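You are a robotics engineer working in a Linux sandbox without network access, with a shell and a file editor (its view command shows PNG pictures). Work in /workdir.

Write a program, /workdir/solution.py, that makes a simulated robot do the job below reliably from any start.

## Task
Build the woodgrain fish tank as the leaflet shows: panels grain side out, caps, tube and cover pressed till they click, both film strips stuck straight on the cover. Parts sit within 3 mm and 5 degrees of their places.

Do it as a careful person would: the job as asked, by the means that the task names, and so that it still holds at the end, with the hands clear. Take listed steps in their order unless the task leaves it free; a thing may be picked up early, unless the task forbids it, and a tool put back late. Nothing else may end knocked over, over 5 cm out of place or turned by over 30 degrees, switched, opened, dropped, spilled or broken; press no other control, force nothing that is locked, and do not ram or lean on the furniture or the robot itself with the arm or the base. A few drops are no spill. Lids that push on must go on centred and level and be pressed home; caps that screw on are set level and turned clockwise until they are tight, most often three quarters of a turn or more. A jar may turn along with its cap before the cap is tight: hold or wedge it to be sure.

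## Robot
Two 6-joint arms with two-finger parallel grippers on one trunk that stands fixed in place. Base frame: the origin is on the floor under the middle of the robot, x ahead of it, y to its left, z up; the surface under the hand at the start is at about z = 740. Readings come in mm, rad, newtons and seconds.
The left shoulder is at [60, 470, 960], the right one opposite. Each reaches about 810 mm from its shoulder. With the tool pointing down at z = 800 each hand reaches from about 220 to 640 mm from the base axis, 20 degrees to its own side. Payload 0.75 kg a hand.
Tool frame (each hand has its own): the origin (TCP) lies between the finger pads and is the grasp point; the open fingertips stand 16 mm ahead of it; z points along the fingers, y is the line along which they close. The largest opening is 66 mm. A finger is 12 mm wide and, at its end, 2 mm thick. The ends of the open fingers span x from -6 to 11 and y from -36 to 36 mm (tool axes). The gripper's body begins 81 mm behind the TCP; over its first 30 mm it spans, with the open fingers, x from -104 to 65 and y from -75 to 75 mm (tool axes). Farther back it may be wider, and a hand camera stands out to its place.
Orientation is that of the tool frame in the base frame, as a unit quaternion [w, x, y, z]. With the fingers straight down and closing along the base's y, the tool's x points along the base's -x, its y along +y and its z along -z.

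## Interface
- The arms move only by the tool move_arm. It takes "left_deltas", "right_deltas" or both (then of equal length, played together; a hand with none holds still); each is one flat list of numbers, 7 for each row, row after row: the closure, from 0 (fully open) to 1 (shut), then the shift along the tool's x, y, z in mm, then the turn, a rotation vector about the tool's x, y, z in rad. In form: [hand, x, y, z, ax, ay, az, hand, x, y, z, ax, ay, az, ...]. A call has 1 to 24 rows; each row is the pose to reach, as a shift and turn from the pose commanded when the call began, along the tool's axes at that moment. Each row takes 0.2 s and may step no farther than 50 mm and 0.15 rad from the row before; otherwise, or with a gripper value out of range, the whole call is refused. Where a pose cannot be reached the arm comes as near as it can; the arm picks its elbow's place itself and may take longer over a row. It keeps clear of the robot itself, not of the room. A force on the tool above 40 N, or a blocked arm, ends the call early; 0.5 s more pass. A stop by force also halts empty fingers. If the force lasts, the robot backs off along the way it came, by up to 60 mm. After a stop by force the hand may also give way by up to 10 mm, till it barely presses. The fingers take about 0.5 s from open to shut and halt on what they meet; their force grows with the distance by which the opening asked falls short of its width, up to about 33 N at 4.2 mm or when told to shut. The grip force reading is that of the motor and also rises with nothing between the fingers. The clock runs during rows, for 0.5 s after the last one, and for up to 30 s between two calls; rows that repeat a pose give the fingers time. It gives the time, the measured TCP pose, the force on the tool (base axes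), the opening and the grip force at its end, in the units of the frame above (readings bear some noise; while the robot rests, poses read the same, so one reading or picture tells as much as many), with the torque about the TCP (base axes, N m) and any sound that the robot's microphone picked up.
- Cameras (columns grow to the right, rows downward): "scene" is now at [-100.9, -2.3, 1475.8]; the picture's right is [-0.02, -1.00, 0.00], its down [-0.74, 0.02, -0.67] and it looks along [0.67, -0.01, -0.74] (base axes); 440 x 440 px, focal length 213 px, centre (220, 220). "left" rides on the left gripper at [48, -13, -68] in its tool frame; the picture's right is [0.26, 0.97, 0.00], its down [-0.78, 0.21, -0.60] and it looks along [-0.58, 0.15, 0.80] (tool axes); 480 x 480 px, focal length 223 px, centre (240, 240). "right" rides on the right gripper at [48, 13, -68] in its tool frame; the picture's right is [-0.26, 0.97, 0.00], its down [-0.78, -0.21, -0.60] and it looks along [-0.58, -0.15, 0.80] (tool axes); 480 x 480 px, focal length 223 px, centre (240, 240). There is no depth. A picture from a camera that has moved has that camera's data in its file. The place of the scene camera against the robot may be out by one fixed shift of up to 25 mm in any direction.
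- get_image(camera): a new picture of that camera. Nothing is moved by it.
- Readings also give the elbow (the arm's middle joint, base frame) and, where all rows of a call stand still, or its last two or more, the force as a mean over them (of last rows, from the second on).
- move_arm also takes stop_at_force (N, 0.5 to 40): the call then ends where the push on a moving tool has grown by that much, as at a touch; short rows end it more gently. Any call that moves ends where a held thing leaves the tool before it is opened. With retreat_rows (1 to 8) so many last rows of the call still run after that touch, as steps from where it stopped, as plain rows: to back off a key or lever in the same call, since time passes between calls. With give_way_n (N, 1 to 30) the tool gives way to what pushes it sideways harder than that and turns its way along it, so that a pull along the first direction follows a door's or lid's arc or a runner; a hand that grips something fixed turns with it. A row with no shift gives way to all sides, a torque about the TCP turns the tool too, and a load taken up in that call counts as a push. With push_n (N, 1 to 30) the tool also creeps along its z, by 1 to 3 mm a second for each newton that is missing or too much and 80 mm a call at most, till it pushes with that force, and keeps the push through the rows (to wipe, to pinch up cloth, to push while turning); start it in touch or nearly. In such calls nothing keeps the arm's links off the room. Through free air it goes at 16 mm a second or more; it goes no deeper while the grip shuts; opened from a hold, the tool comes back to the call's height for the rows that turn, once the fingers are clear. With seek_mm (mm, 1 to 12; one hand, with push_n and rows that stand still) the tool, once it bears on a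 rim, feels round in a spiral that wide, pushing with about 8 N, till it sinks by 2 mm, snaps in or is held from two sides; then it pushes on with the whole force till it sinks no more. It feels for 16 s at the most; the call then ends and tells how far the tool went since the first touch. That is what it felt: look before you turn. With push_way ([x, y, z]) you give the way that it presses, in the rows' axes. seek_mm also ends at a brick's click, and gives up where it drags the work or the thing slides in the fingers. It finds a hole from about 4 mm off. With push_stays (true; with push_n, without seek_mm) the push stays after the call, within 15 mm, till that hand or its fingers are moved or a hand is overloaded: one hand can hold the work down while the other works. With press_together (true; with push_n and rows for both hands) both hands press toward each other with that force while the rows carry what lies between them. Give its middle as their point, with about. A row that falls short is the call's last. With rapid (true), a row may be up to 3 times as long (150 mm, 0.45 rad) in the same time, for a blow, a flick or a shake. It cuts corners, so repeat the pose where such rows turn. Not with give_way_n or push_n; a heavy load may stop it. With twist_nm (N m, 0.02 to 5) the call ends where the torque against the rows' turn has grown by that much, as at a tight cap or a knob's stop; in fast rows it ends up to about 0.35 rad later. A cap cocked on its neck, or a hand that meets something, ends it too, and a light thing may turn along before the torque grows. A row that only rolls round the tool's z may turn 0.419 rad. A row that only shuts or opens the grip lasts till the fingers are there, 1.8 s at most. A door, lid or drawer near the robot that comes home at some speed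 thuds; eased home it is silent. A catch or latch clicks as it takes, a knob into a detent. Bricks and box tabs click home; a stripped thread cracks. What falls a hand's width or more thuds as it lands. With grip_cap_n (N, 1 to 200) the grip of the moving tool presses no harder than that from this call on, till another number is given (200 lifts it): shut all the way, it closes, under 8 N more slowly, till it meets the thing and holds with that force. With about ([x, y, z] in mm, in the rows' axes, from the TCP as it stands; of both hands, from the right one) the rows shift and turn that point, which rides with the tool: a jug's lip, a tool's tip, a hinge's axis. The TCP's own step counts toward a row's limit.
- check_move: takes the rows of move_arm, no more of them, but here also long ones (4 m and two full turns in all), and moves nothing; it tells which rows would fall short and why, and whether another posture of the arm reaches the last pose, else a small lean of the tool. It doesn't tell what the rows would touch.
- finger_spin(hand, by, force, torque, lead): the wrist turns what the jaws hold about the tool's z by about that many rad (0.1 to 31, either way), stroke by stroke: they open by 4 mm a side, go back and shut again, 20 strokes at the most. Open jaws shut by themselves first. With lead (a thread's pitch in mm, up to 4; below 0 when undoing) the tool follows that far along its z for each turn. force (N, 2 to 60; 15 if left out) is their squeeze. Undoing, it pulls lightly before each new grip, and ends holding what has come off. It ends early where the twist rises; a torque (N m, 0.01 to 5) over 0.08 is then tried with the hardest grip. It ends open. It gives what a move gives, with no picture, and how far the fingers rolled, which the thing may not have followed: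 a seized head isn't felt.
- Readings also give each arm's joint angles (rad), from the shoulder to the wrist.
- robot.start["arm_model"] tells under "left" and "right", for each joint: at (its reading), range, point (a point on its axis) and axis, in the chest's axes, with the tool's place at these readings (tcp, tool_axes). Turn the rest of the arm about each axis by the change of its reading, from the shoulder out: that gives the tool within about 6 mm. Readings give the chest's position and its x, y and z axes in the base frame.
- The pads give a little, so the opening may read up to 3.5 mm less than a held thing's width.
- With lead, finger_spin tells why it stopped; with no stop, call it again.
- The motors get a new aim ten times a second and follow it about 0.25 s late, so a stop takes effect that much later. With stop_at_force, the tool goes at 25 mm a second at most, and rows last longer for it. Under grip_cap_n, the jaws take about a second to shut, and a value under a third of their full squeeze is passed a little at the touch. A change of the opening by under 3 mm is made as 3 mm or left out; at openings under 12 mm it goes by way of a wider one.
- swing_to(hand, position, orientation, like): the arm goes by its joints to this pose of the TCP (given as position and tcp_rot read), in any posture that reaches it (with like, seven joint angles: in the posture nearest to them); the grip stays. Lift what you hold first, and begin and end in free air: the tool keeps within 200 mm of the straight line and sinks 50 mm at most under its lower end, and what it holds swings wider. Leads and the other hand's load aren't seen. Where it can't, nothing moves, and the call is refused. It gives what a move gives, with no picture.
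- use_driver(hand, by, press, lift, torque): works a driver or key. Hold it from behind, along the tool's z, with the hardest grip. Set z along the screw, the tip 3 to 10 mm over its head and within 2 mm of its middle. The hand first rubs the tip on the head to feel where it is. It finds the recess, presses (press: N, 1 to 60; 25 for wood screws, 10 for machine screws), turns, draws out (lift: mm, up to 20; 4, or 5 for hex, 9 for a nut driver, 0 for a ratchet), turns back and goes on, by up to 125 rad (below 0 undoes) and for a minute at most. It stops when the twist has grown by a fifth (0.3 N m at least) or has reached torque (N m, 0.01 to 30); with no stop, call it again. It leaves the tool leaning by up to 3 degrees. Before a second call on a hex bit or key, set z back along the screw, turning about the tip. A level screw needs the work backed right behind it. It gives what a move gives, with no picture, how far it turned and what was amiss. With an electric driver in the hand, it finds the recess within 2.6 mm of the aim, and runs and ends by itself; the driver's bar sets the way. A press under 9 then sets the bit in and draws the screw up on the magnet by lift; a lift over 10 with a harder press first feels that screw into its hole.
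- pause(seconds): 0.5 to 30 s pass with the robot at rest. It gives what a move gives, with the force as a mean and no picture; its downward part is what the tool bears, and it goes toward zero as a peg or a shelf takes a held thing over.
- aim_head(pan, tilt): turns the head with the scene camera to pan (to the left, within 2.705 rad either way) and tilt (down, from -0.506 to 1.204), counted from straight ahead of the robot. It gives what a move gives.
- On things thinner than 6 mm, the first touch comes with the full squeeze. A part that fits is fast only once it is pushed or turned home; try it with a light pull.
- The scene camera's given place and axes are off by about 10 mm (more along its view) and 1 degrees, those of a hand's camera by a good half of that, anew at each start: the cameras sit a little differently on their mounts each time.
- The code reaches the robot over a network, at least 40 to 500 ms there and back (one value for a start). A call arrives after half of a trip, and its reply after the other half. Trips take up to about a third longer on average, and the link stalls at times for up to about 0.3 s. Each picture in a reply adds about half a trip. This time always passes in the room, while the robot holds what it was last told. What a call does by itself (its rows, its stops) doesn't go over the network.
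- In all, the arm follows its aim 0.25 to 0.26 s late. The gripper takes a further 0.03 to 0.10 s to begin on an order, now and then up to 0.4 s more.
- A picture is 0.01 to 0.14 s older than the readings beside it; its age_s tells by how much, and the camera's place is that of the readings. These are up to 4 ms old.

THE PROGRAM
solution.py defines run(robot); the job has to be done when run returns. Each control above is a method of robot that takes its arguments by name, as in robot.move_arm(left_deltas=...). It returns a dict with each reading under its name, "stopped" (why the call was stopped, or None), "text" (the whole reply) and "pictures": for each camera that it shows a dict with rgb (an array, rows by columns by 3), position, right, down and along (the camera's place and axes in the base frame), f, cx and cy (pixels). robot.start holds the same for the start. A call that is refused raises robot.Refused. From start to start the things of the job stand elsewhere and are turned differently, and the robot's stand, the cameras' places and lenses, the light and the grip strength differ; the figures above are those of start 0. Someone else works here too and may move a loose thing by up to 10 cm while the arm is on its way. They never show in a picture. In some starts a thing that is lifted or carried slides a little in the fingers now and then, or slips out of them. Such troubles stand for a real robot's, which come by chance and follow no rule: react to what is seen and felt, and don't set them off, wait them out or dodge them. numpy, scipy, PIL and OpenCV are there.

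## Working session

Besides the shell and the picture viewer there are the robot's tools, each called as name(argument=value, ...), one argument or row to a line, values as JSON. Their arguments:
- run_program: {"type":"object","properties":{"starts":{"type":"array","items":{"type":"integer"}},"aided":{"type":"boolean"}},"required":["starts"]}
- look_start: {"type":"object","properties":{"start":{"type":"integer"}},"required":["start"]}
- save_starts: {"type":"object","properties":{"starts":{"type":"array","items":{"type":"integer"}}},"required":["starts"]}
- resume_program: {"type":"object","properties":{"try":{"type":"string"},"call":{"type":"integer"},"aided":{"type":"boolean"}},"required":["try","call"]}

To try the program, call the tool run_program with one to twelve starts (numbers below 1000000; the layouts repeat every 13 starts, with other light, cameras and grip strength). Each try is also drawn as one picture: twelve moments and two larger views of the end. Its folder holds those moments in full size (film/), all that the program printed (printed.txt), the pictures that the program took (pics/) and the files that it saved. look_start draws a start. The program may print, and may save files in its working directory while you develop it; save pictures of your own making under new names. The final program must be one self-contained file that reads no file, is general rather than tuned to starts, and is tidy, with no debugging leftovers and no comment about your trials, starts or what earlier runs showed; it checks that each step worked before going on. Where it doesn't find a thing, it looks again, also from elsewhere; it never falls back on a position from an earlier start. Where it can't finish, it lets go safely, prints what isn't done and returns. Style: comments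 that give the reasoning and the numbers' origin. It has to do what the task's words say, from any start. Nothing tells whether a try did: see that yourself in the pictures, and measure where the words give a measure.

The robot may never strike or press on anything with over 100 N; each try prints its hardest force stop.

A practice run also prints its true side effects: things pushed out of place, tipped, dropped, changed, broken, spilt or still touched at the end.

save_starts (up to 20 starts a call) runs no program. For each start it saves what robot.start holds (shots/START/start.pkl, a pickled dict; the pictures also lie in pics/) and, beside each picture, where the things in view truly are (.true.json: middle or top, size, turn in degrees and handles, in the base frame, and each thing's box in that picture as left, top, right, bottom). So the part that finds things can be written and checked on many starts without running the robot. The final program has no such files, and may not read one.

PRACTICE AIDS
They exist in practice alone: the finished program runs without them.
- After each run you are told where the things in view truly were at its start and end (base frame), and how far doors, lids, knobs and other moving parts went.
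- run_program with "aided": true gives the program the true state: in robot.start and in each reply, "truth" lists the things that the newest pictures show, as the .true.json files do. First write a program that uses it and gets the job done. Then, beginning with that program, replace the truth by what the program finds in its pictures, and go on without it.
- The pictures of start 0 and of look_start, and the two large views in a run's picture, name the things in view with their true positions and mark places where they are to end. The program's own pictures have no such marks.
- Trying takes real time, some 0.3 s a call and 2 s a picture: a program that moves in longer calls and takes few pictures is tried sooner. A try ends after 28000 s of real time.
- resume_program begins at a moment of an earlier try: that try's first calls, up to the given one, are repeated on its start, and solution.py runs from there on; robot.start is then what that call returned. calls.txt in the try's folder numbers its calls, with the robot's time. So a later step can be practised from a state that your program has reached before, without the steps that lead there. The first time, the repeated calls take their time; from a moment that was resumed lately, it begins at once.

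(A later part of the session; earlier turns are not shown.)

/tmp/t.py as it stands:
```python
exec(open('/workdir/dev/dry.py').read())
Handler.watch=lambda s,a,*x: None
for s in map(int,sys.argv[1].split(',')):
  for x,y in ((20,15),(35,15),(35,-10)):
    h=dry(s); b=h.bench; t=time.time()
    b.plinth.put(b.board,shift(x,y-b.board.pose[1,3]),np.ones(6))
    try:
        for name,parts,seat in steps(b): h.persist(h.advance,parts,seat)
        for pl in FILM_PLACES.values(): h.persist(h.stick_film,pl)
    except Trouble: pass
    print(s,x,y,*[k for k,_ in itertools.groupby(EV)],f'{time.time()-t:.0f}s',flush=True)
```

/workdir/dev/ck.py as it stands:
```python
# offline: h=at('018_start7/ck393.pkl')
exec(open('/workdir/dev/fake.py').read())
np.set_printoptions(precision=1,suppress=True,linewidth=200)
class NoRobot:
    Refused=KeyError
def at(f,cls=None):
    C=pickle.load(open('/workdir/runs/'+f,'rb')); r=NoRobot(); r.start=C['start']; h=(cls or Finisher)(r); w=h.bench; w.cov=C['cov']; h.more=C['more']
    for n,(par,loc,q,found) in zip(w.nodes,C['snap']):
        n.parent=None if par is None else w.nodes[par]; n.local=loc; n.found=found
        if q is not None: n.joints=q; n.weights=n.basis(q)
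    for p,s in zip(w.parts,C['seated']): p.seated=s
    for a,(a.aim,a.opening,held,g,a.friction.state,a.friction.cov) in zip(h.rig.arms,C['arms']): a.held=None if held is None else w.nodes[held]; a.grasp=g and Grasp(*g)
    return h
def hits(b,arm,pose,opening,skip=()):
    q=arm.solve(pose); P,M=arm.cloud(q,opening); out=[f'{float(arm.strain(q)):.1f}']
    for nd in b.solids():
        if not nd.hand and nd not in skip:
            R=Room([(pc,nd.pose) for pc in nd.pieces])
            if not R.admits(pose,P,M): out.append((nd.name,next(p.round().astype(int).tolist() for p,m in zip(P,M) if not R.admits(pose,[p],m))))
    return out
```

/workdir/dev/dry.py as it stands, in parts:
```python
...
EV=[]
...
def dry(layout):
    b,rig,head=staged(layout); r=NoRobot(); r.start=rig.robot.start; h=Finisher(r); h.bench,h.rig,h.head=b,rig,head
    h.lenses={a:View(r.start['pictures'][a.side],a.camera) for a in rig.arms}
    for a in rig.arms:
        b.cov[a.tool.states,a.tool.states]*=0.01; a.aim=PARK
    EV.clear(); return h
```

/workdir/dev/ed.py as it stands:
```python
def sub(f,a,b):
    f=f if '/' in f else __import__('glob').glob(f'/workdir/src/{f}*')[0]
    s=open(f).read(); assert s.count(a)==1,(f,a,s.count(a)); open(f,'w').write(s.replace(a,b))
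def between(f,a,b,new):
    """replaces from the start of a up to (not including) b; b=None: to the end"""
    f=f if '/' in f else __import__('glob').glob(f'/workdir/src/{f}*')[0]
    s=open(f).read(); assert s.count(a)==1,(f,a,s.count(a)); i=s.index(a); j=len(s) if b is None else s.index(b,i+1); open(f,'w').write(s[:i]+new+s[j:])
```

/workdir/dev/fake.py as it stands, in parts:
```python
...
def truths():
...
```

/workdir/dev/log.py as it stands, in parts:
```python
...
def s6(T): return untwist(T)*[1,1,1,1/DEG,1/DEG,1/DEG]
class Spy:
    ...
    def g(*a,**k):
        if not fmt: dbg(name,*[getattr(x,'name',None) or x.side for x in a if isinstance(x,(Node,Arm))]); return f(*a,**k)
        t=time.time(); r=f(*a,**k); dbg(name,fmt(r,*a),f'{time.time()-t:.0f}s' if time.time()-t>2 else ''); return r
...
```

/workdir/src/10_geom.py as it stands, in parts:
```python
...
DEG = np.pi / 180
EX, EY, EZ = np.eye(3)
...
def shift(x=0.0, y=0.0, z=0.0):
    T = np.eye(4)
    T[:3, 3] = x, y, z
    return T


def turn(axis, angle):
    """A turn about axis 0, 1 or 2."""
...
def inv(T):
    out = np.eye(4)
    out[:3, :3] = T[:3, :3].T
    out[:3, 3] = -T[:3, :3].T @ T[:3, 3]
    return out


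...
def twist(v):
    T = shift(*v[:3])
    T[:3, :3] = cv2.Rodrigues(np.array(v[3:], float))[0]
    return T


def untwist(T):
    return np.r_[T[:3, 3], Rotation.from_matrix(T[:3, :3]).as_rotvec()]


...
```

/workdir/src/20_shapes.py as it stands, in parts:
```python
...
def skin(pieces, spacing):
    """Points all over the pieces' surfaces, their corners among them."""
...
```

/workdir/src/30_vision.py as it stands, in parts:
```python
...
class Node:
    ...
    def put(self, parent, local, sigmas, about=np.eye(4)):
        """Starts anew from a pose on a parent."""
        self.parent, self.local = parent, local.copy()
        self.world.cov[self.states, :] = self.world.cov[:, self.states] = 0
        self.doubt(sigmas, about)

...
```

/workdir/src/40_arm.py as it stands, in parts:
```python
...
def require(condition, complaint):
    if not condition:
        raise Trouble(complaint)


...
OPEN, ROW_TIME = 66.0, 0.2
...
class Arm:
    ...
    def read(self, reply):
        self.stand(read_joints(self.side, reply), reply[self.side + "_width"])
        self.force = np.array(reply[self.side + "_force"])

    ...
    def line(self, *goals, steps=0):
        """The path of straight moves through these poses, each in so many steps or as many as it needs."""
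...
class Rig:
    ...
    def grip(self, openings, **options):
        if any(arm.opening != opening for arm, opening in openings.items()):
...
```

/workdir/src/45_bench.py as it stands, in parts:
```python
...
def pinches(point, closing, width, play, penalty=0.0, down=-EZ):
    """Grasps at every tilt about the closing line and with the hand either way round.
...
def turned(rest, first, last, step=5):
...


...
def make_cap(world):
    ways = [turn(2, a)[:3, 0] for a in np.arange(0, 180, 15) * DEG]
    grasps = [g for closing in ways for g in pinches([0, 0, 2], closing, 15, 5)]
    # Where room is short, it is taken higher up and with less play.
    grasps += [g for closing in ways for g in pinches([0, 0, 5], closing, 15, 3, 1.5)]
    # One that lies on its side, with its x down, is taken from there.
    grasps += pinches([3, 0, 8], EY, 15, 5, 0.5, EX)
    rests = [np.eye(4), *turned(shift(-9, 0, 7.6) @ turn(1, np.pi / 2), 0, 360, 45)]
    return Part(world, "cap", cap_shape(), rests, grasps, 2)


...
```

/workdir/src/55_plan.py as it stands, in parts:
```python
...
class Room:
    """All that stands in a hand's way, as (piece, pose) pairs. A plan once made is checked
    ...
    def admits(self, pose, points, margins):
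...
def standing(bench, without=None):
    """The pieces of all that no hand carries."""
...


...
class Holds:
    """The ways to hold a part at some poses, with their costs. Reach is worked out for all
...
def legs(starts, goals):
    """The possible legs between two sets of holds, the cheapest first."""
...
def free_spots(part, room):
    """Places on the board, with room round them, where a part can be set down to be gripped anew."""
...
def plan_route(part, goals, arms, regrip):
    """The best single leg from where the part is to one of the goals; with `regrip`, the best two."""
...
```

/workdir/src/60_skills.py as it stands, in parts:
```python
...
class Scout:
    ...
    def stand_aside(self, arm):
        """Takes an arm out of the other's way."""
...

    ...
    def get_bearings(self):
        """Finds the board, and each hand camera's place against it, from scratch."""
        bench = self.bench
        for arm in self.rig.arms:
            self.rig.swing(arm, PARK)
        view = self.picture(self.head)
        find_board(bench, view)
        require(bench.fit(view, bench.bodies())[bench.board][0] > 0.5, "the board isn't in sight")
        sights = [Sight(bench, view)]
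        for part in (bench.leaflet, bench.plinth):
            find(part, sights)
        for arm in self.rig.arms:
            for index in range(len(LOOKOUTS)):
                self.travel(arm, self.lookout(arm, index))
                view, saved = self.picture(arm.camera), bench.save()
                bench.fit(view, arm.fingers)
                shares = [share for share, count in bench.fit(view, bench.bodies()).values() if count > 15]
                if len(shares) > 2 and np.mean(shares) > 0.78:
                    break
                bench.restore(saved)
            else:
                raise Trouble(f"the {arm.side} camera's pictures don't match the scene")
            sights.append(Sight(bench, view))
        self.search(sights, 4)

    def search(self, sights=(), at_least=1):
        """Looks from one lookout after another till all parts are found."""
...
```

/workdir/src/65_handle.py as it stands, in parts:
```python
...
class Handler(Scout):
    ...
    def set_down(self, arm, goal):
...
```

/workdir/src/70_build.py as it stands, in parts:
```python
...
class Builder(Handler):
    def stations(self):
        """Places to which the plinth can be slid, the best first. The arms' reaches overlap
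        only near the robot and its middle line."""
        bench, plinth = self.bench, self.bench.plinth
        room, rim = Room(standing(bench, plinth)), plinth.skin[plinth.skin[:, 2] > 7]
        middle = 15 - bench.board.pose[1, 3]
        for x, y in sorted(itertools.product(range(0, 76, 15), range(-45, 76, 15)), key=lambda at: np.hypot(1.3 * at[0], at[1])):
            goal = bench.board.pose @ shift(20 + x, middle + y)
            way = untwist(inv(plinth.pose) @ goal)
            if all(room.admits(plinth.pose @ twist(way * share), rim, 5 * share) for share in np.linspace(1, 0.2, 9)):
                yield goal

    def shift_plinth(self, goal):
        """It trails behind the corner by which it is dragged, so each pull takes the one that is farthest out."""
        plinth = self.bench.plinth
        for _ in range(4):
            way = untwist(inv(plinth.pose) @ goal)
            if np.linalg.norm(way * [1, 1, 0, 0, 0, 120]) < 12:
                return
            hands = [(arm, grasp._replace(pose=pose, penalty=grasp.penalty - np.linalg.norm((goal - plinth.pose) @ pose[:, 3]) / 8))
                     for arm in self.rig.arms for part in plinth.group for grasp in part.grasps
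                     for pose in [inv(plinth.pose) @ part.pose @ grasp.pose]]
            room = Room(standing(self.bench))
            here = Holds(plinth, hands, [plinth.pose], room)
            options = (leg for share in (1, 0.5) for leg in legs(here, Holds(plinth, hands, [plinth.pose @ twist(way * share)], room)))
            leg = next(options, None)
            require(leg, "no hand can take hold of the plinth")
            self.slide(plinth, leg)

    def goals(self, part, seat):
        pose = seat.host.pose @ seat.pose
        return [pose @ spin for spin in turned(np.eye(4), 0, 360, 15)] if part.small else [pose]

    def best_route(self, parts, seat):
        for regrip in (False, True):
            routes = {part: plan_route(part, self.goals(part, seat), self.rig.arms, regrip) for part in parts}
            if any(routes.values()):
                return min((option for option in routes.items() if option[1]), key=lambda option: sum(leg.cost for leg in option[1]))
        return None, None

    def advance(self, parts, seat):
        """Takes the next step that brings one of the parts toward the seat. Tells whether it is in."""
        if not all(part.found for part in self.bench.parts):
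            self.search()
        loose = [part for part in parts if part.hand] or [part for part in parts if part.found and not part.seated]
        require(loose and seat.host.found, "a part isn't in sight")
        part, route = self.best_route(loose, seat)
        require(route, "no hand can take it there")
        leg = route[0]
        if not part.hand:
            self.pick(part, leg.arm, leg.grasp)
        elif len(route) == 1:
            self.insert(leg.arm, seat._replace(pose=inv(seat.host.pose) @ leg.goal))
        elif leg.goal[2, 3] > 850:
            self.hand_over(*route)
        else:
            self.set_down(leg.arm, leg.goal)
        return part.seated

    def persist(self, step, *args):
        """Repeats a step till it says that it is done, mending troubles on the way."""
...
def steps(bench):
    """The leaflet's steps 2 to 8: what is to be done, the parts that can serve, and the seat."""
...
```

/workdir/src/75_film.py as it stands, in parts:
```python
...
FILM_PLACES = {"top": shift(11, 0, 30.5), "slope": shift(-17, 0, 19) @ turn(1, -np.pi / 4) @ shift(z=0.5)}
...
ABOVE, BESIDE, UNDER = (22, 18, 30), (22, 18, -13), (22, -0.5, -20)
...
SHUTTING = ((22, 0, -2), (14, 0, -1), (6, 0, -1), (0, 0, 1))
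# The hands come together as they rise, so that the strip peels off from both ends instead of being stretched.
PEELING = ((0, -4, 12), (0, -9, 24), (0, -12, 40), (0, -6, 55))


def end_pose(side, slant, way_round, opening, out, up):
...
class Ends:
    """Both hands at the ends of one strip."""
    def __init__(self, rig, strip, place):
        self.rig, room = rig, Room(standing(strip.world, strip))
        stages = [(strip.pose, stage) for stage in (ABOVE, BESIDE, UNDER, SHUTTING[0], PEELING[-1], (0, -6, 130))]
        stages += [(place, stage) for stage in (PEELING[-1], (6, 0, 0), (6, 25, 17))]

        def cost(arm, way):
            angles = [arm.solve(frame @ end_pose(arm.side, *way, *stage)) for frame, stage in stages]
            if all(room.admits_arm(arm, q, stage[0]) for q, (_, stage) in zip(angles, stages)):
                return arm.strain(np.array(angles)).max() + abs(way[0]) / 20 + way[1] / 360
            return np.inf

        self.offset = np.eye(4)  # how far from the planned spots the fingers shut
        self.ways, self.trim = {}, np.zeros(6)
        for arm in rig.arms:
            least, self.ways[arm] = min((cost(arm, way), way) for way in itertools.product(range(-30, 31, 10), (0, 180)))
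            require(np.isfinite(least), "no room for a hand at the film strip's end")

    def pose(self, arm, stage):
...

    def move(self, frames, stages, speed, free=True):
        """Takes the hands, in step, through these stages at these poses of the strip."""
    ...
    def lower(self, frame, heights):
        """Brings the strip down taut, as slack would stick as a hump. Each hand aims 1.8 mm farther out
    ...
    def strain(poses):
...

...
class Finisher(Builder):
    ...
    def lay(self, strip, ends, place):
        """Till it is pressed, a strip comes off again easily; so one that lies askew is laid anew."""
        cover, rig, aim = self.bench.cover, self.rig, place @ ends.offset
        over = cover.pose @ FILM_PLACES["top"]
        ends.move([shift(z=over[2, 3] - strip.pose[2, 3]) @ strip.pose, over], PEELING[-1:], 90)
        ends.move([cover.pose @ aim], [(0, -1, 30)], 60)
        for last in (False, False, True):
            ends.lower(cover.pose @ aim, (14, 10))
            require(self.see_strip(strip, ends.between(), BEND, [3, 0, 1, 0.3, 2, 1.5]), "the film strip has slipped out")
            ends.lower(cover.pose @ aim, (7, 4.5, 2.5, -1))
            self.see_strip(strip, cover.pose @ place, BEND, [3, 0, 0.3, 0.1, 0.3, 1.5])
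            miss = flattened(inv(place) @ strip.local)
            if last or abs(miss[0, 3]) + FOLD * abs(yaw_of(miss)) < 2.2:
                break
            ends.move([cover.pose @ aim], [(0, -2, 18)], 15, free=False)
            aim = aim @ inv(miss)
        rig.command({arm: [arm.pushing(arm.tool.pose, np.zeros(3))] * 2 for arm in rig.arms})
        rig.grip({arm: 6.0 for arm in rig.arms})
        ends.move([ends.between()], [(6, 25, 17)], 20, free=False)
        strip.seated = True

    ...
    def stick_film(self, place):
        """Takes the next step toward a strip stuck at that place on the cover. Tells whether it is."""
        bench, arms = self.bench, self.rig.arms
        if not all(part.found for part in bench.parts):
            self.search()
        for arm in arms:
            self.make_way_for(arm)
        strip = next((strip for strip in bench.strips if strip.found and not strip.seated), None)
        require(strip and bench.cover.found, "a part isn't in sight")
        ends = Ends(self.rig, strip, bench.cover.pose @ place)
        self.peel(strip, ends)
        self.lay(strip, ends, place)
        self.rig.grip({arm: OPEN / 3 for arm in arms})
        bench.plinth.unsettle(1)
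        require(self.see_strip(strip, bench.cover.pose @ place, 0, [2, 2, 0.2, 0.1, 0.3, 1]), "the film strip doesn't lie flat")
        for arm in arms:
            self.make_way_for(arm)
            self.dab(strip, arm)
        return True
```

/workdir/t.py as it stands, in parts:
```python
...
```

```bash
cd /workdir && echo "Scout.search=lambda s,*a: None" >> dev/dry.py; python3 /tmp/t.py 0,1,2 > /tmp/a.txt 2>&1 & python3 /tmp/t.py 3,5,6 > /tmp/b.txt 2>&1; wait; cat /tmp/a.txt /tmp/b.txt | cut -c1-250
```

```text
0 20 15 panL >ho panL capL capR tanL hooR tubR covR film !out of reach !a part isn't in sight 10s
0 35 15 panL >ho panL capL !no clear way capL capR tanL hooR tubR covR film !out of reach !a part isn't in sight 10s
0 35 -10 panL >ho panL capL capR tanL hooR tubR covR film !out of reach !a part isn't in sight 9s
1 20 15 panL >ho panL capL capR tanL hooR tubR covR film !out of reach !a part isn't in sight 8s
1 35 15 panL >ho panL capL capR tanL hooR tubR !limit covR film !out of reach !a part isn't in sight 8s
1 35 -10 !no hand can take it there 3s
2 20 15 panL >ho panL capL capR capL !no hand can take it there 37s
2 35 15 panL >ho panL capL capR capL !no hand can take it there 31s
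2 35 -10 panL >ho panL capL capR capL !no hand can take it there 31s
3 20 15 panL >ho panL >ho panL capL capR tanL hooR tubR covR film !out of reach !a part isn't in sight 11s
3 35 15 !no hand can take it there 2s
3 35 -10 !no hand can take it there 2s
5 20 15 panL >ho panL capL capR !no hand can take it there 180s
5 35 15 panL >ho panL capL capR !no hand can take it there 145s
5 35 -10 panL >ho panL capL capR !no hand can take it there 151s
6 20 15 panL >ho panL >ho panL capL capR tanL hooR >set hooR tubR covR film !out of reach !a part isn't in sight 11s
6 35 15 !no hand can take it there 2s
6 35 -10 !no hand can take it there 2s
```

```bash
cd /workdir && cat > /tmp/u.py <<'E'
exec(open('/workdir/dev/dry.py').read())
import traceback
h=dry(0); b=h.bench; b.plinth.put(b.board,shift(20,15),np.ones(6))
for name,parts,seat in steps(b):
    p=next(p for p in parts if not p.seated); p.put(seat.host,seat.pose,np.ones(6)); p.seated=p.found=True
m=Ends.move
def mv(e,f,s,*a,**k):
    try: return m(e,f,s,*a,**k)
    except Trouble:
        print(s,e.ways.values(),e.trim)
        for arm in e.rig.arms: P=np.array(arm.line(*(fr@e.pose(arm,st) for fr in f for st in s),steps=4)); print(np.c_[P,arm.strain(P)])
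        raise
Ends.move=mv
try: h.stick_film(FILM_PLACES['top'])
except Trouble: pass
for s in (2,5):
    h=dry(s); b=h.bench; print(s,[s6(c.pose).round() for c in b.caps],s6(b.plinth.pose),[g[:2,3] for g in itertools.islice(h.stations(),3)])
E
python3 /tmp/u.py
```

```text
2 [array([366., 191., 749.,   0.,   0., 142.]), array([ 359.,  -83.,  749.,   -0.,   -0., -172.]), array([ 415., -102.,  749.,    0.,    0.,    0.]), array([ 364., -127.,  749.,   -0.,   -0., -111.])] [500.  50. 749.   0.   0.   0.] [array([465.,  30.]), array([480.,  30.]), array([465.,  45.])]
5 [array([ 323.,  -89.,  749.,   -0.,   -0., -169.]), array([588., -48., 749.,   0.,   0., 123.]), array([ 605., -101.,  749.,    0.,    0.,   73.]), array([ 624., -129.,  748.,   11.,   90.,  -11.])] [483. 122. 749.   0.   0.   6.] [array([465.,  15.]), array([465.,  30.]), array([480.,  15.])]
```

```bash
cd /workdir && cat > /tmp/u.py <<'E'
exec(open('/workdir/dev/dry.py').read())
Handler.watch=lambda s,a,*x: None
m=Ends.move
def mv(e,f,s,*a,**k):
    try: return m(e,f,s,*a,**k)
    except Trouble:
        print(s,e.ways.values(),e.trim)
        for arm in e.rig.arms: P=np.array(arm.line(*(fr@e.pose(arm,st) for fr in f for st in s),steps=3)); print(np.c_[P,arm.strain(P)])
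        raise
Ends.move=mv
for s in (0,2):
    h=dry(s); b=h.bench; b.plinth.put(b.board,shift(20,15-b.board.pose[1,3]),np.ones(6))
    try:
        for name,parts,seat in steps(b):
            while not h.advance(parts,seat): pass
        h.stick_film(FILM_PLACES['top'])
    except Trouble:
        for c in b.caps:
            if not c.seated:
                for a in h.rig.arms: why(b,c,a,c.pose,2); why(b,c,a,seat.host.pose@seat.pose,2)
E
python3 /tmp/u.py
```

```text
cap
  left
  [ 415. -102.  749.]
  105 in reach
  0.8 tilt 38 q [ 0.9  1.   1.   0.5  0.5 -0.7] [('plinth', [6, 14, 14]), ('short panel', [-10, 17, -21]), ('long panel', [-7, -18, -35]), ('film strip', [65, -26, -63])]
  0.8 tilt 30 q [ 1.   1.1  0.9  0.   0.7 -0.1] [('plinth', [0, 14, 14]), ('short panel', [-14, 17, -28]), ('long panel', [24, 18, -52])]
cap
  left
  [398. -92. 797.]
  160 in reach
  0.3 tilt 30 q [ 1.   0.9  1.   0.   0.7 -0. ] []
  0.3 tilt 30 q [ 1.1  0.9  1.  -0.2  0.7  0.4] []
cap
  right
  [ 415. -102.  749.]
  621 in reach
  0.1 tilt 8 q [ 0.8  0.7  1.5 -0.1  0.8  0.6] [('plinth', [-6, 14, 13]), ('short panel', [6, 15, -2]), ('long panel', [2, 19, -32])]
  0.1 tilt 8 q [ 0.8  0.7  1.5  0.1  0.8 -0.6] [('plinth', [-15, 18, -34]), ('short panel', [-16, -23, -31]), ('long panel', [-14, 18, -31])]
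cap
  right
  [398. -92. 797.]
  642 in reach
  0.0 tilt 8 q [ 0.8  0.6  1.5  0.1  0.9 -0.5] []
  0.0 tilt 8 q [ 0.9  0.6  1.5 -0.1  0.9  0.7] []
```

```bash
cd /workdir && sed -i "s/for s in (0,2):/for s in (0,):/; s/h.stick_film(FILM_PLACES\['top'\])/[h.stick_film(p) for p in FILM_PLACES.values()]/" /tmp/u.py; python3 /tmp/u.py
```

```text
((0, -6, 55),) dict_values([(10, 0), (0, 0)]) [0. 0. 0. 0. 0. 0.]
[[0.7 0.3 2.1 1.8 0.6 2.3 0.2]
 [0.7 0.2 2.1 1.6 0.5 2.6 0.3]
 [0.7 0.1 2.  1.3 0.6 2.9 1.1]
 [0.6 0.2 1.9 1.3 0.6 2.9 1.4]
 [0.5 0.3 1.7 1.2 0.7 3.  2. ]
 [0.5 0.4 1.5 1.1 0.8 3.  inf]]
[[ 0.6  0.4  2.   1.5  0.7 -0.6  0. ]
 [ 0.6  0.3  2.   1.4  0.8 -0.4  0. ]
 [ 0.6  0.2  1.9  1.2  0.8 -0.2  0. ]
 [ 0.6  0.3  1.7  1.2  0.9 -0.1  0. ]
 [ 0.5  0.4  1.5  1.1  0.9 -0.1  0. ]
 [ 0.5  0.6  1.3  1.   1.   0.   0. ]]
```

```bash
cd /workdir && python3 - <<'E'
exec(open('/workdir/dev/ed.py').read())
between('75','''        self.rig, room = rig, Room(standing(strip.world, strip))''','''        def cost(arm, way)''','''        self.rig, cover, room = rig, strip.world.cover, Room(standing(strip.world, strip))
        over = cover.pose @ FILM_PLACES["top"]
        self.route = [shift(z=over[2, 3] - strip.pose[2, 3]) @ strip.pose, over]
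        stages = [(strip.pose, stage) for stage in (ABOVE, BESIDE, UNDER, SHUTTING[0])]
        stages += [(frame, PEELING[-1]) for frame in (strip.pose, *self.route)]
        stages += [(cover.pose @ place, stage) for stage in (FACING, (AWAY[0], 0, 0), AWAY)]

''')
sub('75','''(0, -12, 40), (0, -6, 55))
''','''(0, -12, 40), (0, -6, 55))
FACING, AWAY = (0, -1, 30), (6, 25, 17)
''')
sub('75','''        over = cover.pose @ FILM_PLACES["top"]
        ends.move([shift(z=over[2, 3] - strip.pose[2, 3]) @ strip.pose, over], PEELING[-1:], 90)
        ends.move([cover.pose @ aim], [(0, -1, 30)], 60)
''','''        ends.move(ends.route, PEELING[-1:], 90)
''')
sub('75','''            ends.lower(cover.pose @ aim, (14, 10))
''','''            ends.move([cover.pose @ aim], [FACING], 50)
            ends.lower(cover.pose @ aim, (14, 10))
''')
sub('75','[(0, -2, 18)], 15','PEELING[:2], 20')
sub('75','''{arm: 6.0 for arm in rig.arms})
        ends.move([ends.between()], [(6, 25, 17)]''','''{arm: AWAY[0] for arm in rig.arms})
        ends.move([ends.between()], [AWAY]''')
sub('75','Ends(self.rig, strip, bench.cover.pose @ place)','Ends(self.rig, strip, place)')
exec(open('/workdir/dev/dry.py').read())
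h=dry(5); b=h.bench; b.plinth.put(b.board,shift(20,15-b.board.pose[1,3]),np.ones(6)); c=b.caps[3]
print([t for t in truths()[5] if t['tilt']>50])
for x in b.caps[:3]: x.found=False
why(b,c,h.rig.right,c.pose,5)
E
```

```text
[{'name': 'corner cap', 'centre': [633.0, -131.0, 748.0], 'size': [16.0, 16.0, 19.0], 'yaw': -104.0, 'tilt': 90, 'foot_top_z': [738.0, 758.0]}]
cap
  right
  [ 624. -129.  748.]
  8 in reach
  1.8 tilt 45 q [ 0.7  1.1  0.9 -0.9  0.8  1.5] [('plinth', [38, 18, -88])]
  1.8 tilt 45 q [ 0.7  1.1  0.9 -0.9  0.8 -1.7] [('plinth', [-104, -42, -100]), ('cover', [-104, 42, -139])]
  1.8 tilt 52 q [ 0.7  1.1  0.9 -1.1  0.8  1.7] [('board', [65, 2, -63]), ('plinth', [29, 12, -103])]
  1.9 tilt 52 q [ 0.7  1.2  0.9 -1.1  0.8 -1.4] [('board', [-104, -42, -126]), ('table', [-104, -42, -113]), ('plinth', [-104, -42, -139]), ('cover', [-104, 23, -152])]
  2.1 tilt 38 q [ 0.7  1.2  0.7 -0.7  0.9  1.3] [('plinth', [56, 2, -88])]
```

```bash
cd /workdir
python3 - <<'E'
exec(open('/workdir/dev/ed.py').read())
between('45','''    # One that lies on its side, with its x down''','''    rests = [np.eye(4), *turned(shift(-9''','''    # One that lies on its side, with its x down, is taken by its sides or else from end to end.
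    for down, closing in (turn(2, roll * DEG)[:3, :2].T for roll in (0, -20, 20)):
        grasps += pinches(2.5 * down + 7 * EZ, closing, 15, 3, 0.5 + abs(down[1]), down)
    grasps += pinches([5, 0, 9.6], EZ, 19, 5, 2, EX)
''')
between('70','''    def stations(self):''','''    def shift_plinth''','''    def stations(self):
        """Places to which the plinth can be slid, the best first. The arms' reaches overlap
        only near the robot and its middle line, where the plinth just leaves room round the film."""
        bench, plinth = self.bench, self.bench.plinth
        room, rim = Room(standing(bench, plinth)), plinth.skin[plinth.skin[:, 2] > 7]
        best = bench.board.pose @ shift(20, 15 - bench.board.pose[1, 3])
        if np.linalg.norm(untwist(inv(best) @ plinth.pose) * [1, 1, 0, 0, 0, 200]) < 30:
            yield plinth.pose
        for x, y in sorted(itertools.product(range(-15, 76, 15), range(-45, 76, 15)), key=lambda at: np.hypot(1.3 * at[0] - 5, at[1])):
            way = untwist(inv(plinth.pose) @ best @ shift(x, y))
            if all(room.admits(plinth.pose @ twist(way * share), rim, 5 * share) for share in np.linspace(1, 0.2, 9)):
                yield best @ shift(x, y)

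    def place_plinth(self, serves):
        """Slides the plinth to the first station that serves for what comes next."""
        plinth = self.bench.plinth

        def would_serve(station):
            local, plinth.local = plinth.local, inv(plinth.parent.pose) @ station
            try:
                return serves()
            except Trouble:
                return False
            finally:
                plinth.local = local

        station = next(filter(would_serve, self.stations()), None)
        require(station is not None, "no hand can take it there")
        self.shift_plinth(station)

''')
sub('70','''                     for arm in self.rig.arms for part in plinth.group for grasp in part.grasps
                     for pose in [inv(plinth.pose) @ part.pose @ grasp.pose]]''','''                     for arm in self.rig.arms if not arm.held for part in handles for grasp in part.grasps
                     for pose in [inv(plinth.pose) @ part.pose @ grasp.pose]]''')
sub('70','''        plinth = self.bench.plinth
        for _ in range(4):
            way = untwist(inv(plinth.pose) @ goal)
            if np.linalg.norm(way * [1, 1, 0, 0, 0, 120]) < 12:''','''        plinth = self.bench.plinth
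        handles = [plinth] + [part for part in self.bench.panels + self.bench.caps if part.seated]
        for near_enough in (4, 10, 12, 12):
            way = untwist(inv(plinth.pose) @ goal)
            if np.linalg.norm(way * [1, 1, 0, 0, 0, 120]) < near_enough:''')
between('70','''        part, route = self.best_route(loose, seat)
''','''        leg = route[0]''','''        part, route = self.best_route(loose, seat)
        if not route:
            self.place_plinth(lambda: any(self.within_reach(part, seat) for part in loose))
            part, route = self.best_route(loose, seat)
        require(route, "no hand can take it there")
''')
sub('70','''    def best_route(self, parts, seat):
        for regrip''','''    def within_reach(self, part, seat):
        """Whether some hand can hold the part in the seat, and some hand where it is."""
        hands = [(arm, grasp) for arm in self.rig.arms for grasp in part.grasps]
        room = Room(standing(self.bench, part))
        places = [self.goals(part, seat)] + ([] if part.hand else [[part.pose]])
        return all(any(legs(holds, holds)) for poses in places for holds in [Holds(part, hands, poses, room)])

    def best_route(self, parts, seat):
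        parts = [part for part in parts if part.hand or self.within_reach(part, seat)]
        for regrip''')
sub('75','''        ends = Ends(self.rig, strip, place)
''','''        try:
            ends = Ends(self.rig, strip, place)
        except Trouble:
            self.place_plinth(lambda: Ends(self.rig, strip, place))
            return False
''')
E
cat > src/80_job.py <<'E'
# ----------------------------------------------------------------------------
# The job
# ----------------------------------------------------------------------------

class Worker(Finisher):
    def prepare(self):
        """The leaflet's first step: the plinth, put where both hands reach all of it."""
        if not all(part.found for part in self.bench.parts):
            self.search()
        require(self.bench.plinth.found, "the plinth isn't in sight")
        _, panels, seat = next(steps(self.bench))
        self.place_plinth(lambda: self.within_reach(panels[0], seat))
        return True

    def retire(self, arm):
        """Sets down what the hand still holds, and takes it out of the way."""
        if arm.held:
            part, room = arm.held, Room(standing(self.bench))
            spots = [pose for spot in free_spots(part, room) for pose in spot]
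            route = spots and plan_route(part, spots, [arm], False)
            require(route, f"no place to set down the {part.name}")
            self.set_down(arm, route[0].goal)
        self.rig.grip({arm: OPEN})
        self.stand_aside(arm)
        return True


def run(robot):
    worker = Worker(robot)
    todo = [("finding the kit", worker.get_bearings), ("the plinth", worker.prepare)]
    todo += [(name, worker.advance, parts, seat) for name, parts, seat in steps(worker.bench)]
    todo += [(f"the film strip on the {name}", worker.stick_film, place) for name, place in FILM_PLACES.items()]
    try:
        while todo:
            worker.persist(*todo[0][1:])
            del todo[0]
        print("The fish tank is built.")
    except Trouble as trouble:
        print(f"Gave up: {trouble}. Not done: {', '.join(name for name, *_ in todo)}.")
    for arm in worker.rig.arms:
        try:
            worker.persist(worker.retire, arm)
        except Trouble as trouble:
            print(f"The {arm.side} hand isn't put away: {trouble}.")
E
python3 - <<'E'
exec(open('/workdir/dev/ed.py').read())
sub('60','''        self.search(sights, 4)
''','''        self.search(sights, 4)
        return True
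''')
sub('/workdir/dev/dry.py','h=Finisher(r)','h=Worker(r)')
E
cat > /tmp/t.py <<'E'
exec(open('/workdir/dev/dry.py').read())
if len(sys.argv)<3: Handler.watch=lambda s,a,*x: None
for s in map(int,sys.argv[1].split(',')):
    h=dry(s); b=h.bench; t=time.time()
    try:
        h.persist(h.prepare); EV.append(str(b.plinth.pose[:2,3].round()))
        for name,parts,seat in steps(b): h.persist(h.advance,parts,seat)
        for pl in FILM_PLACES.values(): h.persist(h.stick_film,pl)
        EV.append('OK')
    except Trouble: pass
    print(s,*[k for k,_ in itertools.groupby(EV)],f'{time.time()-t:.0f}s',flush=True)
E
python3 /tmp/t.py 0,1,2,3,4,12 > /tmp/a.txt 2>&1 & python3 /tmp/t.py 5,6,7,8,9,10,11 > /tmp/b.txt 2>&1; wait; cat /tmp/a.txt /tmp/b.txt | cut -c1-250
```

```text
0 slide [461.  14.] panL >ho panL capL capR tanL hooR tubR covR film OK 10s
1 slide [524.  12.] panL >ho panL capL capR tanL hooR tubR covR film OK 8s
2 slide [462.  28.] panL >ho panL capL capR capL capR tanL hooR tubR covR film OK 10s
3 slide [511.  15.] panL >ho panL >ho panL capL capR tanL hooR tubR covR film OK 12s
4 slide [461.  58.] panL capL capR tanL hooR tubR covR film OK 5s
12 slide [511.  17.] panL >ho panL >ho panL capL capR tanL hooR tubR covR film OK 12s
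5 slide [464.  11.] panL >ho panL capL capR >set capL >set capL slide capR tanL hooR tubR covR film !no room for a hand at the film strip's end slide film OK 118s
6 slide [511.  15.] panL >ho panL >ho panL capL capR tanL hooR >set hooR tubR covR film OK 13s
7 slide [461.  29.] panL >ho panL capL capR tanL hooR tubR covR film OK 9s
8 !no hand can take it there 0s
9 !no hand can take it there 0s
10 slide [462.  12.] panL >ho panL capL capR tanL hooR tubR covR film OK 10s
11 slide [462.  28.] panL >ho panL capL capR tanL hooR >set hooR tubR covR film OK 12s
```

```bash
cd /workdir && ls src dev exp bak && wc -l src/* && cat src/70_build.py
```

```text
bak:
01.tgz
02.tgz
03.tgz
04.tgz

dev:
an.py
ba10.pkl
ba2.pkl
ba3.pkl
base0.py
base1.py
bundle.py
c.py
cal.py
cal10.pkl
cal2.pkl
cal3.pkl
ck.py
d.sh
dry.py
ed.py
fake.py
fingers.py
hid.py
lag.py
layouts.py
lib.py
lm.py
log.py
mk.sh
mont.py
ortho.py
ov.py
parts_D.py
pm.py
rect.py
replay.py
resume.txt
setd.py
sf.py
sw.py
t_find.py
truths.pkl
views.pkl
views.py
zm.py

exp:
e1.py
e2.py
e3.py
e4.py
e5.py
e6.py

src:
10_geom.py
20_shapes.py
25_parts.py
30_vision.py
40_arm.py
45_bench.py
50_find.py
55_plan.py
60_skills.py
65_handle.py
70_build.py
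75_film.py
80_job.py
   149 src/10_geom.py
    72 src/20_shapes.py
   139 src/25_parts.py
   373 src/30_vision.py
   222 src/40_arm.py
   151 src/45_bench.py
   175 src/50_find.py
   223 src/55_plan.py
   129 src/60_skills.py
   131 src/65_handle.py
   214 src/70_build.py
   194 src/75_film.py
    44 src/80_job.py
  2216 total
# ----------------------------------------------------------------------------
# Fitting parts into their seats
# ----------------------------------------------------------------------------

# A part's place: its pose on the host, the way in (poses against that one), the height
# under which it has surely entered, and whether it has to be pressed till it clicks.
Seat = collections.namedtuple("Seat", "host pose way entered clicks")

# Where a part catches, it is tried again this far off the aim.
ASIDES = [shift(x, y) for x, y in ((0, 0), (0, 0), (1, 0), (-1, 0), (0, 1), (0, -1), (1.5, 1.5), (-1.5, -1.5))]


def straight_way(first, last):
    return [shift(z=first), shift(z=last)]


def tilted_way(length, entry, lead):
    """For a part with 1 mm of play lengthwise, too little to hit: one end goes in ahead and short
    of its stop, is pushed up to that, and so leaves all the play to the other end."""
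    tilt = turn(0, -lead / length)
    return [shift(0, -2.5, entry + 6 + lead / 2) @ tilt, shift(0, -2.5, entry + lead / 5) @ tilt,
            shift(0, 2, entry - lead / 6) @ tilt, shift(0, 1.5, entry - lead)]


def height(part, seat):
    """How far the part's highest end is above its place."""
    return (apply(part.pose, part.skin) - apply(seat.host.pose @ seat.pose, part.skin))[:, 2].max()


class Builder(Handler):
    def stations(self):
        """Places to which the plinth can be slid, the best first. The arms' reaches overlap
        only near the robot and its middle line, where the plinth just leaves room round the film."""
        bench, plinth = self.bench, self.bench.plinth
        room, rim = Room(standing(bench, plinth)), plinth.skin[plinth.skin[:, 2] > 7]
        best = bench.board.pose @ shift(20, 15 - bench.board.pose[1, 3])
        if np.linalg.norm(untwist(inv(best) @ plinth.pose) * [1, 1, 0, 0, 0, 200]) < 30:
            yield plinth.pose
        for x, y in sorted(itertools.product(range(-15, 76, 15), range(-45, 76, 15)), key=lambda at: np.hypot(1.3 * at[0] - 5, at[1])):
            way = untwist(inv(plinth.pose) @ best @ shift(x, y))
            if all(room.admits(plinth.pose @ twist(way * share), rim, 5 * share) for share in np.linspace(1, 0.2, 9)):
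                yield best @ shift(x, y)

    def place_plinth(self, serves):
        """Slides the plinth to the first station that serves for what comes next."""
        plinth = self.bench.plinth

        def would_serve(station):
            local, plinth.local = plinth.local, inv(plinth.parent.pose) @ station
            try:
                return serves()
            except Trouble:
                return False
            finally:
                plinth.local = local

        station = next(filter(would_serve, self.stations()), None)
        require(station is not None, "no hand can take it there")
        self.shift_plinth(station)

    def shift_plinth(self, goal):
        """It trails behind the corner by which it is dragged, so each pull takes the one that is farthest out."""
        plinth = self.bench.plinth
        handles = [plinth] + [part for part in self.bench.panels + self.bench.caps if part.seated]
        for near_enough in (4, 10, 12, 12):
            way = untwist(inv(plinth.pose) @ goal)
            if np.linalg.norm(way * [1, 1, 0, 0, 0, 120]) < near_enough:
                return
            hands = [(arm, grasp._replace(pose=pose, penalty=grasp.penalty - np.linalg.norm((goal - plinth.pose) @ pose[:, 3]) / 8))
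                     for arm in self.rig.arms if not arm.held for part in handles for grasp in part.grasps
                     for pose in [inv(plinth.pose) @ part.pose @ grasp.pose]]
            room = Room(standing(self.bench))
            here = Holds(plinth, hands, [plinth.pose], room)
            options = (leg for share in (1, 0.5) for leg in legs(here, Holds(plinth, hands, [plinth.pose @ twist(way * share)], room)))
            leg = next(options, None)
            require(leg, "no hand can take hold of the plinth")
            self.slide(plinth, leg)

    def goals(self, part, seat):
        pose = seat.host.pose @ seat.pose
        return [pose @ spin for spin in turned(np.eye(4), 0, 360, 15)] if part.small else [pose]

    def within_reach(self, part, seat):
        """Whether some hand can hold the part in the seat, and some hand where it is."""
        hands = [(arm, grasp) for arm in self.rig.arms for grasp in part.grasps]
        room = Room(standing(self.bench, part))
        places = [self.goals(part, seat)] + ([] if part.hand else [[part.pose]])
        return all(any(legs(holds, holds)) for poses in places for holds in [Holds(part, hands, poses, room)])

    def best_route(self, parts, seat):
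        parts = [part for part in parts if part.hand or self.within_reach(part, seat)]
        for regrip in (False, True):
            routes = {part: plan_route(part, self.goals(part, seat), self.rig.arms, regrip) for part in parts}
            if any(routes.values()):
                return min((option for option in routes.items() if option[1]), key=lambda option: sum(leg.cost for leg in option[1]))
        return None, None

    def advance(self, parts, seat):
        """Takes the next step that brings one of the parts toward the seat. Tells whether it is in."""
        if not all(part.found for part in self.bench.parts):
            self.search()
        loose = [part for part in parts if part.hand] or [part for part in parts if part.found and not part.seated]
        require(loose and seat.host.found, "a part isn't in sight")
        part, route = self.best_route(loose, seat)
        if not route:
            self.place_plinth(lambda: any(self.within_reach(part, seat) for part in loose))
            part, route = self.best_route(loose, seat)
        require(route, "no hand can take it there")
        leg = route[0]
        if not part.hand:
            self.pick(part, leg.arm, leg.grasp)
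        elif len(route) == 1:
            self.insert(leg.arm, seat._replace(pose=inv(seat.host.pose) @ leg.goal))
        elif leg.goal[2, 3] > 850:
            self.hand_over(*route)
        else:
            self.set_down(leg.arm, leg.goal)
        return part.seated

    def persist(self, step, *args):
        """Repeats a step till it says that it is done, mending troubles on the way."""
        troubles = []
        for _ in range(20):
            try:
                if step(*args):
                    return
            except (Trouble, self.robot.Refused) as trouble:
                troubles.append(str(trouble))
                self.recover()
                require(troubles.count(troubles[-1]) < 4, troubles[-1])
        raise Trouble("it gets no farther")

    def push(self, arm, force, pose=None, offsets=((0, 0),) * 3):
        """Bears down at the present height, where the hand is or at offsets from a pose."""
        pose = arm.tool.pose if pose is None else pose
        drop = (apply(arm.tool.pose, TIP) - apply(pose, TIP))[2]
        self.rig.command({arm: [arm.pushing(shift(x, y, drop) @ pose, -force * EZ) for x, y in offsets]})

    def press(self, arm):
        """Pushes ever harder till something clicks; by the task that takes 25 N at most."""
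        clicks = self.rig.clicks
        for force in range(8, 33, 4):
            self.push(arm, force)
            if self.rig.clicks > clicks:
                break

    def rub(self, arm, seat):
        """Circles round the aim under a light push, till a part that stands on its seat's rim drops in."""
        angles = np.linspace(0, 2.5 * np.pi, 13)
        aim = seat.host.pose @ seat.pose @ inv(arm.held.local)
        for radius in (0.7, 1.5, 2.5, 3.5, 4.5):
            self.push(arm, 4, aim, radius * np.c_[np.cos(angles), np.sin(angles)])
            self.push(arm, 6)
            if height(arm.held, seat) < seat.entered:
                break

    def insert(self, arm, seat):
        part, rig, clicks = arm.held, self.rig, self.rig.clicks

        def tool(offset):
            return seat.host.pose @ seat.pose @ offset @ inv(part.local)

        def entered():
            part.unsettle(1)
            self.bench.plinth.unsettle(1.5)
            self.look(camera)
            return height(part, seat) < seat.entered

        self.travel(arm, arm.solve(tool(shift(z=part.rise))))
        self.look(arm.camera)
        camera = self.watch(arm, part, seat.host, seat.host.pose @ seat.pose)
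        self.look(camera)
        for aside in ASIDES:
            self.reach(arm, tool(seat.way[0]), 40, tries=1)
            self.look(arm.camera)
            self.look(camera)
            rig.follow({arm: arm.line(*(tool(aside @ pose) for pose in seat.way[1:]))}, 15, free=False)
            if not entered():
                if part in self.bench.panels or part is self.bench.tube:
                    continue  # they would only swing round between the pads
                self.rub(arm, seat)
                if not entered():
                    continue
            if seat.way[-1][2, 3] > 5:
                rig.follow({arm: arm.line(tool(shift(z=1)))}, 30, free=False)
            self.push(arm, 3)
            if seat.clicks and rig.clicks == clicks:
                self.press(arm)
            self.push(arm, 0)
            if rig.clicks > clicks if seat.clicks else entered() and height(part, seat) < 4:
                break
        else:
            raise Trouble(f"the {part.name} won't go home")
        part.seated = True
        self.let_go(arm, seat.host, seat.pose, [0.7, 0.7, 2, 1, 1, 0.5])
        self.bench.plinth.unsettle(1.5)
        self.look(camera)


def steps(bench):
    """The leaflet's steps 2 to 8: what is to be done, the parts that can serve, and the seat."""
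    plinth, (x, y) = bench.plinth, POSTS[0]
    for name, parts, yaw, out in (("back", bench.panels[2:], 180, x), ("front", bench.panels[2:], 0, x),
                                  ("right", bench.panels[:2], 90, y), ("left", bench.panels[:2], -90, y)):
        way = tilted_way(np.ptp(parts[0].skin[:, 1]), 40, 12)
        yield f"the {name} panel", parts, Seat(plinth, turn(2, yaw * DEG) @ shift(-out, 0, FLOOR), way, 37, False)
    for name, post in zip(("back left", "back right", "front left", "front right"), POSTS):
        yield f"the {name} cap", bench.caps, Seat(plinth, shift(*post, POST_TOP), straight_way(16, 2.5), 5, True)
    yield "the tank", [bench.tank], Seat(plinth, shift(z=FLOOR), straight_way(62, 30), 37, False)
    yield "the hood", [bench.hood], Seat(bench.tank, shift(z=115), straight_way(12, -0.5), 2.7, False)
    yield "the tube", [bench.tube], Seat(bench.hood, shift(LAMP, 0, 20), tilted_way(136, 19, 9), 16, True)
    yield "the cover", [bench.cover], Seat(bench.hood, shift(PADS, 0, 9), straight_way(28, 0), 3, True)
```

```bash
cd /workdir && cat src/80_job.py && cat dev/dry.py && cat /tmp/t.py
```

```text
# ----------------------------------------------------------------------------
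# The job
# ----------------------------------------------------------------------------

class Worker(Finisher):
    def prepare(self):
        """The leaflet's first step: the plinth, put where both hands reach all of it."""
        if not all(part.found for part in self.bench.parts):
            self.search()
        require(self.bench.plinth.found, "the plinth isn't in sight")
        _, panels, seat = next(steps(self.bench))
        self.place_plinth(lambda: self.within_reach(panels[0], seat))
        return True

    def retire(self, arm):
        """Sets down what the hand still holds, and takes it out of the way."""
        if arm.held:
            part, room = arm.held, Room(standing(self.bench))
            spots = [pose for spot in free_spots(part, room) for pose in spot]
            route = spots and plan_route(part, spots, [arm], False)
            require(route, f"no place to set down the {part.name}")
            self.set_down(arm, route[0].goal)
        self.rig.grip({arm: OPEN})
        self.stand_aside(arm)
        return True


def run(robot):
    worker = Worker(robot)
    todo = [("finding the kit", worker.get_bearings), ("the plinth", worker.prepare)]
    todo += [(name, worker.advance, parts, seat) for name, parts, seat in steps(worker.bench)]
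    todo += [(f"the film strip on the {name}", worker.stick_film, place) for name, place in FILM_PLACES.items()]
    try:
        while todo:
            worker.persist(*todo[0][1:])
            del todo[0]
        print("The fish tank is built.")
    except Trouble as trouble:
        print(f"Gave up: {trouble}. Not done: {', '.join(name for name, *_ in todo)}.")
    for arm in worker.rig.arms:
        try:
            worker.persist(worker.retire, arm)
        except Trouble as trouble:
            print(f"The {arm.side} hand isn't put away: {trouble}.")
# the real planner with ideal motion and perfect knowledge
exec(open('/workdir/dev/ck.py').read())
import time,types
EV=[]
def follow(s,paths,*a,**k):
    for arm,p in paths.items():
        if not np.isfinite(arm.strain(np.array(p))).all(): EV.append('!limit')
        arm.stand(arm.reading_for(p[-1]),arm.width); arm.aim=arm.tool.joints
    return True
def command(s,tracks,**k):
    for arm in tracks: arm.stand(arm.tool.joints,max(arm.opening,arm.grasp.width if arm.held else 0))
    return True
Rig.follow,Rig.command=follow,command; Arm.feels=lambda s,g: True
Scout.look=lambda s,c: types.SimpleNamespace(supports={})
def press(s,a): s.rig.clicks+=1
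Builder.press=press
def see_strip(s,strip,pose,bend,sig): strip.pieces,strip.found=strip_shape(bend),True; strip.put(s.bench.cover,inv(s.bench.cover.pose)@pose,sig); return True
Finisher.see_strip=see_strip
def tr(n,f):
    g=getattr(Finisher,n)
    def w(*a,**k):
        EV.append(f(*a)); r=g(*a,**k)
        for x in a[0].rig.arms: command(None,[x])
        return r
    setattr(Finisher,n,w)
tr('pick',lambda s,p,a,g:p.name.split()[-1][:3]+a.side[0].upper()); tr('slide',lambda s,p,l:'slide'); tr('hand_over',lambda *a:'>ho'); tr('set_down',lambda *a:'>set'); tr('peel',lambda *a:'film')
def ti(s,*a): Exception.__init__(s,*a); EV.append(f'!{a[0]}')
Trouble.__init__=ti
def dry(layout):
    b,rig,head=staged(layout); r=NoRobot(); r.start=rig.robot.start; h=Worker(r); h.bench,h.rig,h.head=b,rig,head
    h.lenses={a:View(r.start['pictures'][a.side],a.camera) for a in rig.arms}
    for a in rig.arms:
        b.cov[a.tool.states,a.tool.states]*=0.01; a.aim=PARK
    EV.clear(); return h
Scout.search=lambda s,*a: None
exec(open('/workdir/dev/dry.py').read())
if len(sys.argv)<3: Handler.watch=lambda s,a,*x: None
for s in map(int,sys.argv[1].split(',')):
    h=dry(s); b=h.bench; t=time.time()
    try:
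        h.persist(h.prepare); EV.append(str(b.plinth.pose[:2,3].round()))
        for name,parts,seat in steps(b): h.persist(h.advance,parts,seat)
        for pl in FILM_PLACES.values(): h.persist(h.stick_film,pl)
        EV.append('OK')
    except Trouble: pass
    print(s,*[k for k,_ in itertools.groupby(EV)],f'{time.time()-t:.0f}s',flush=True)
```

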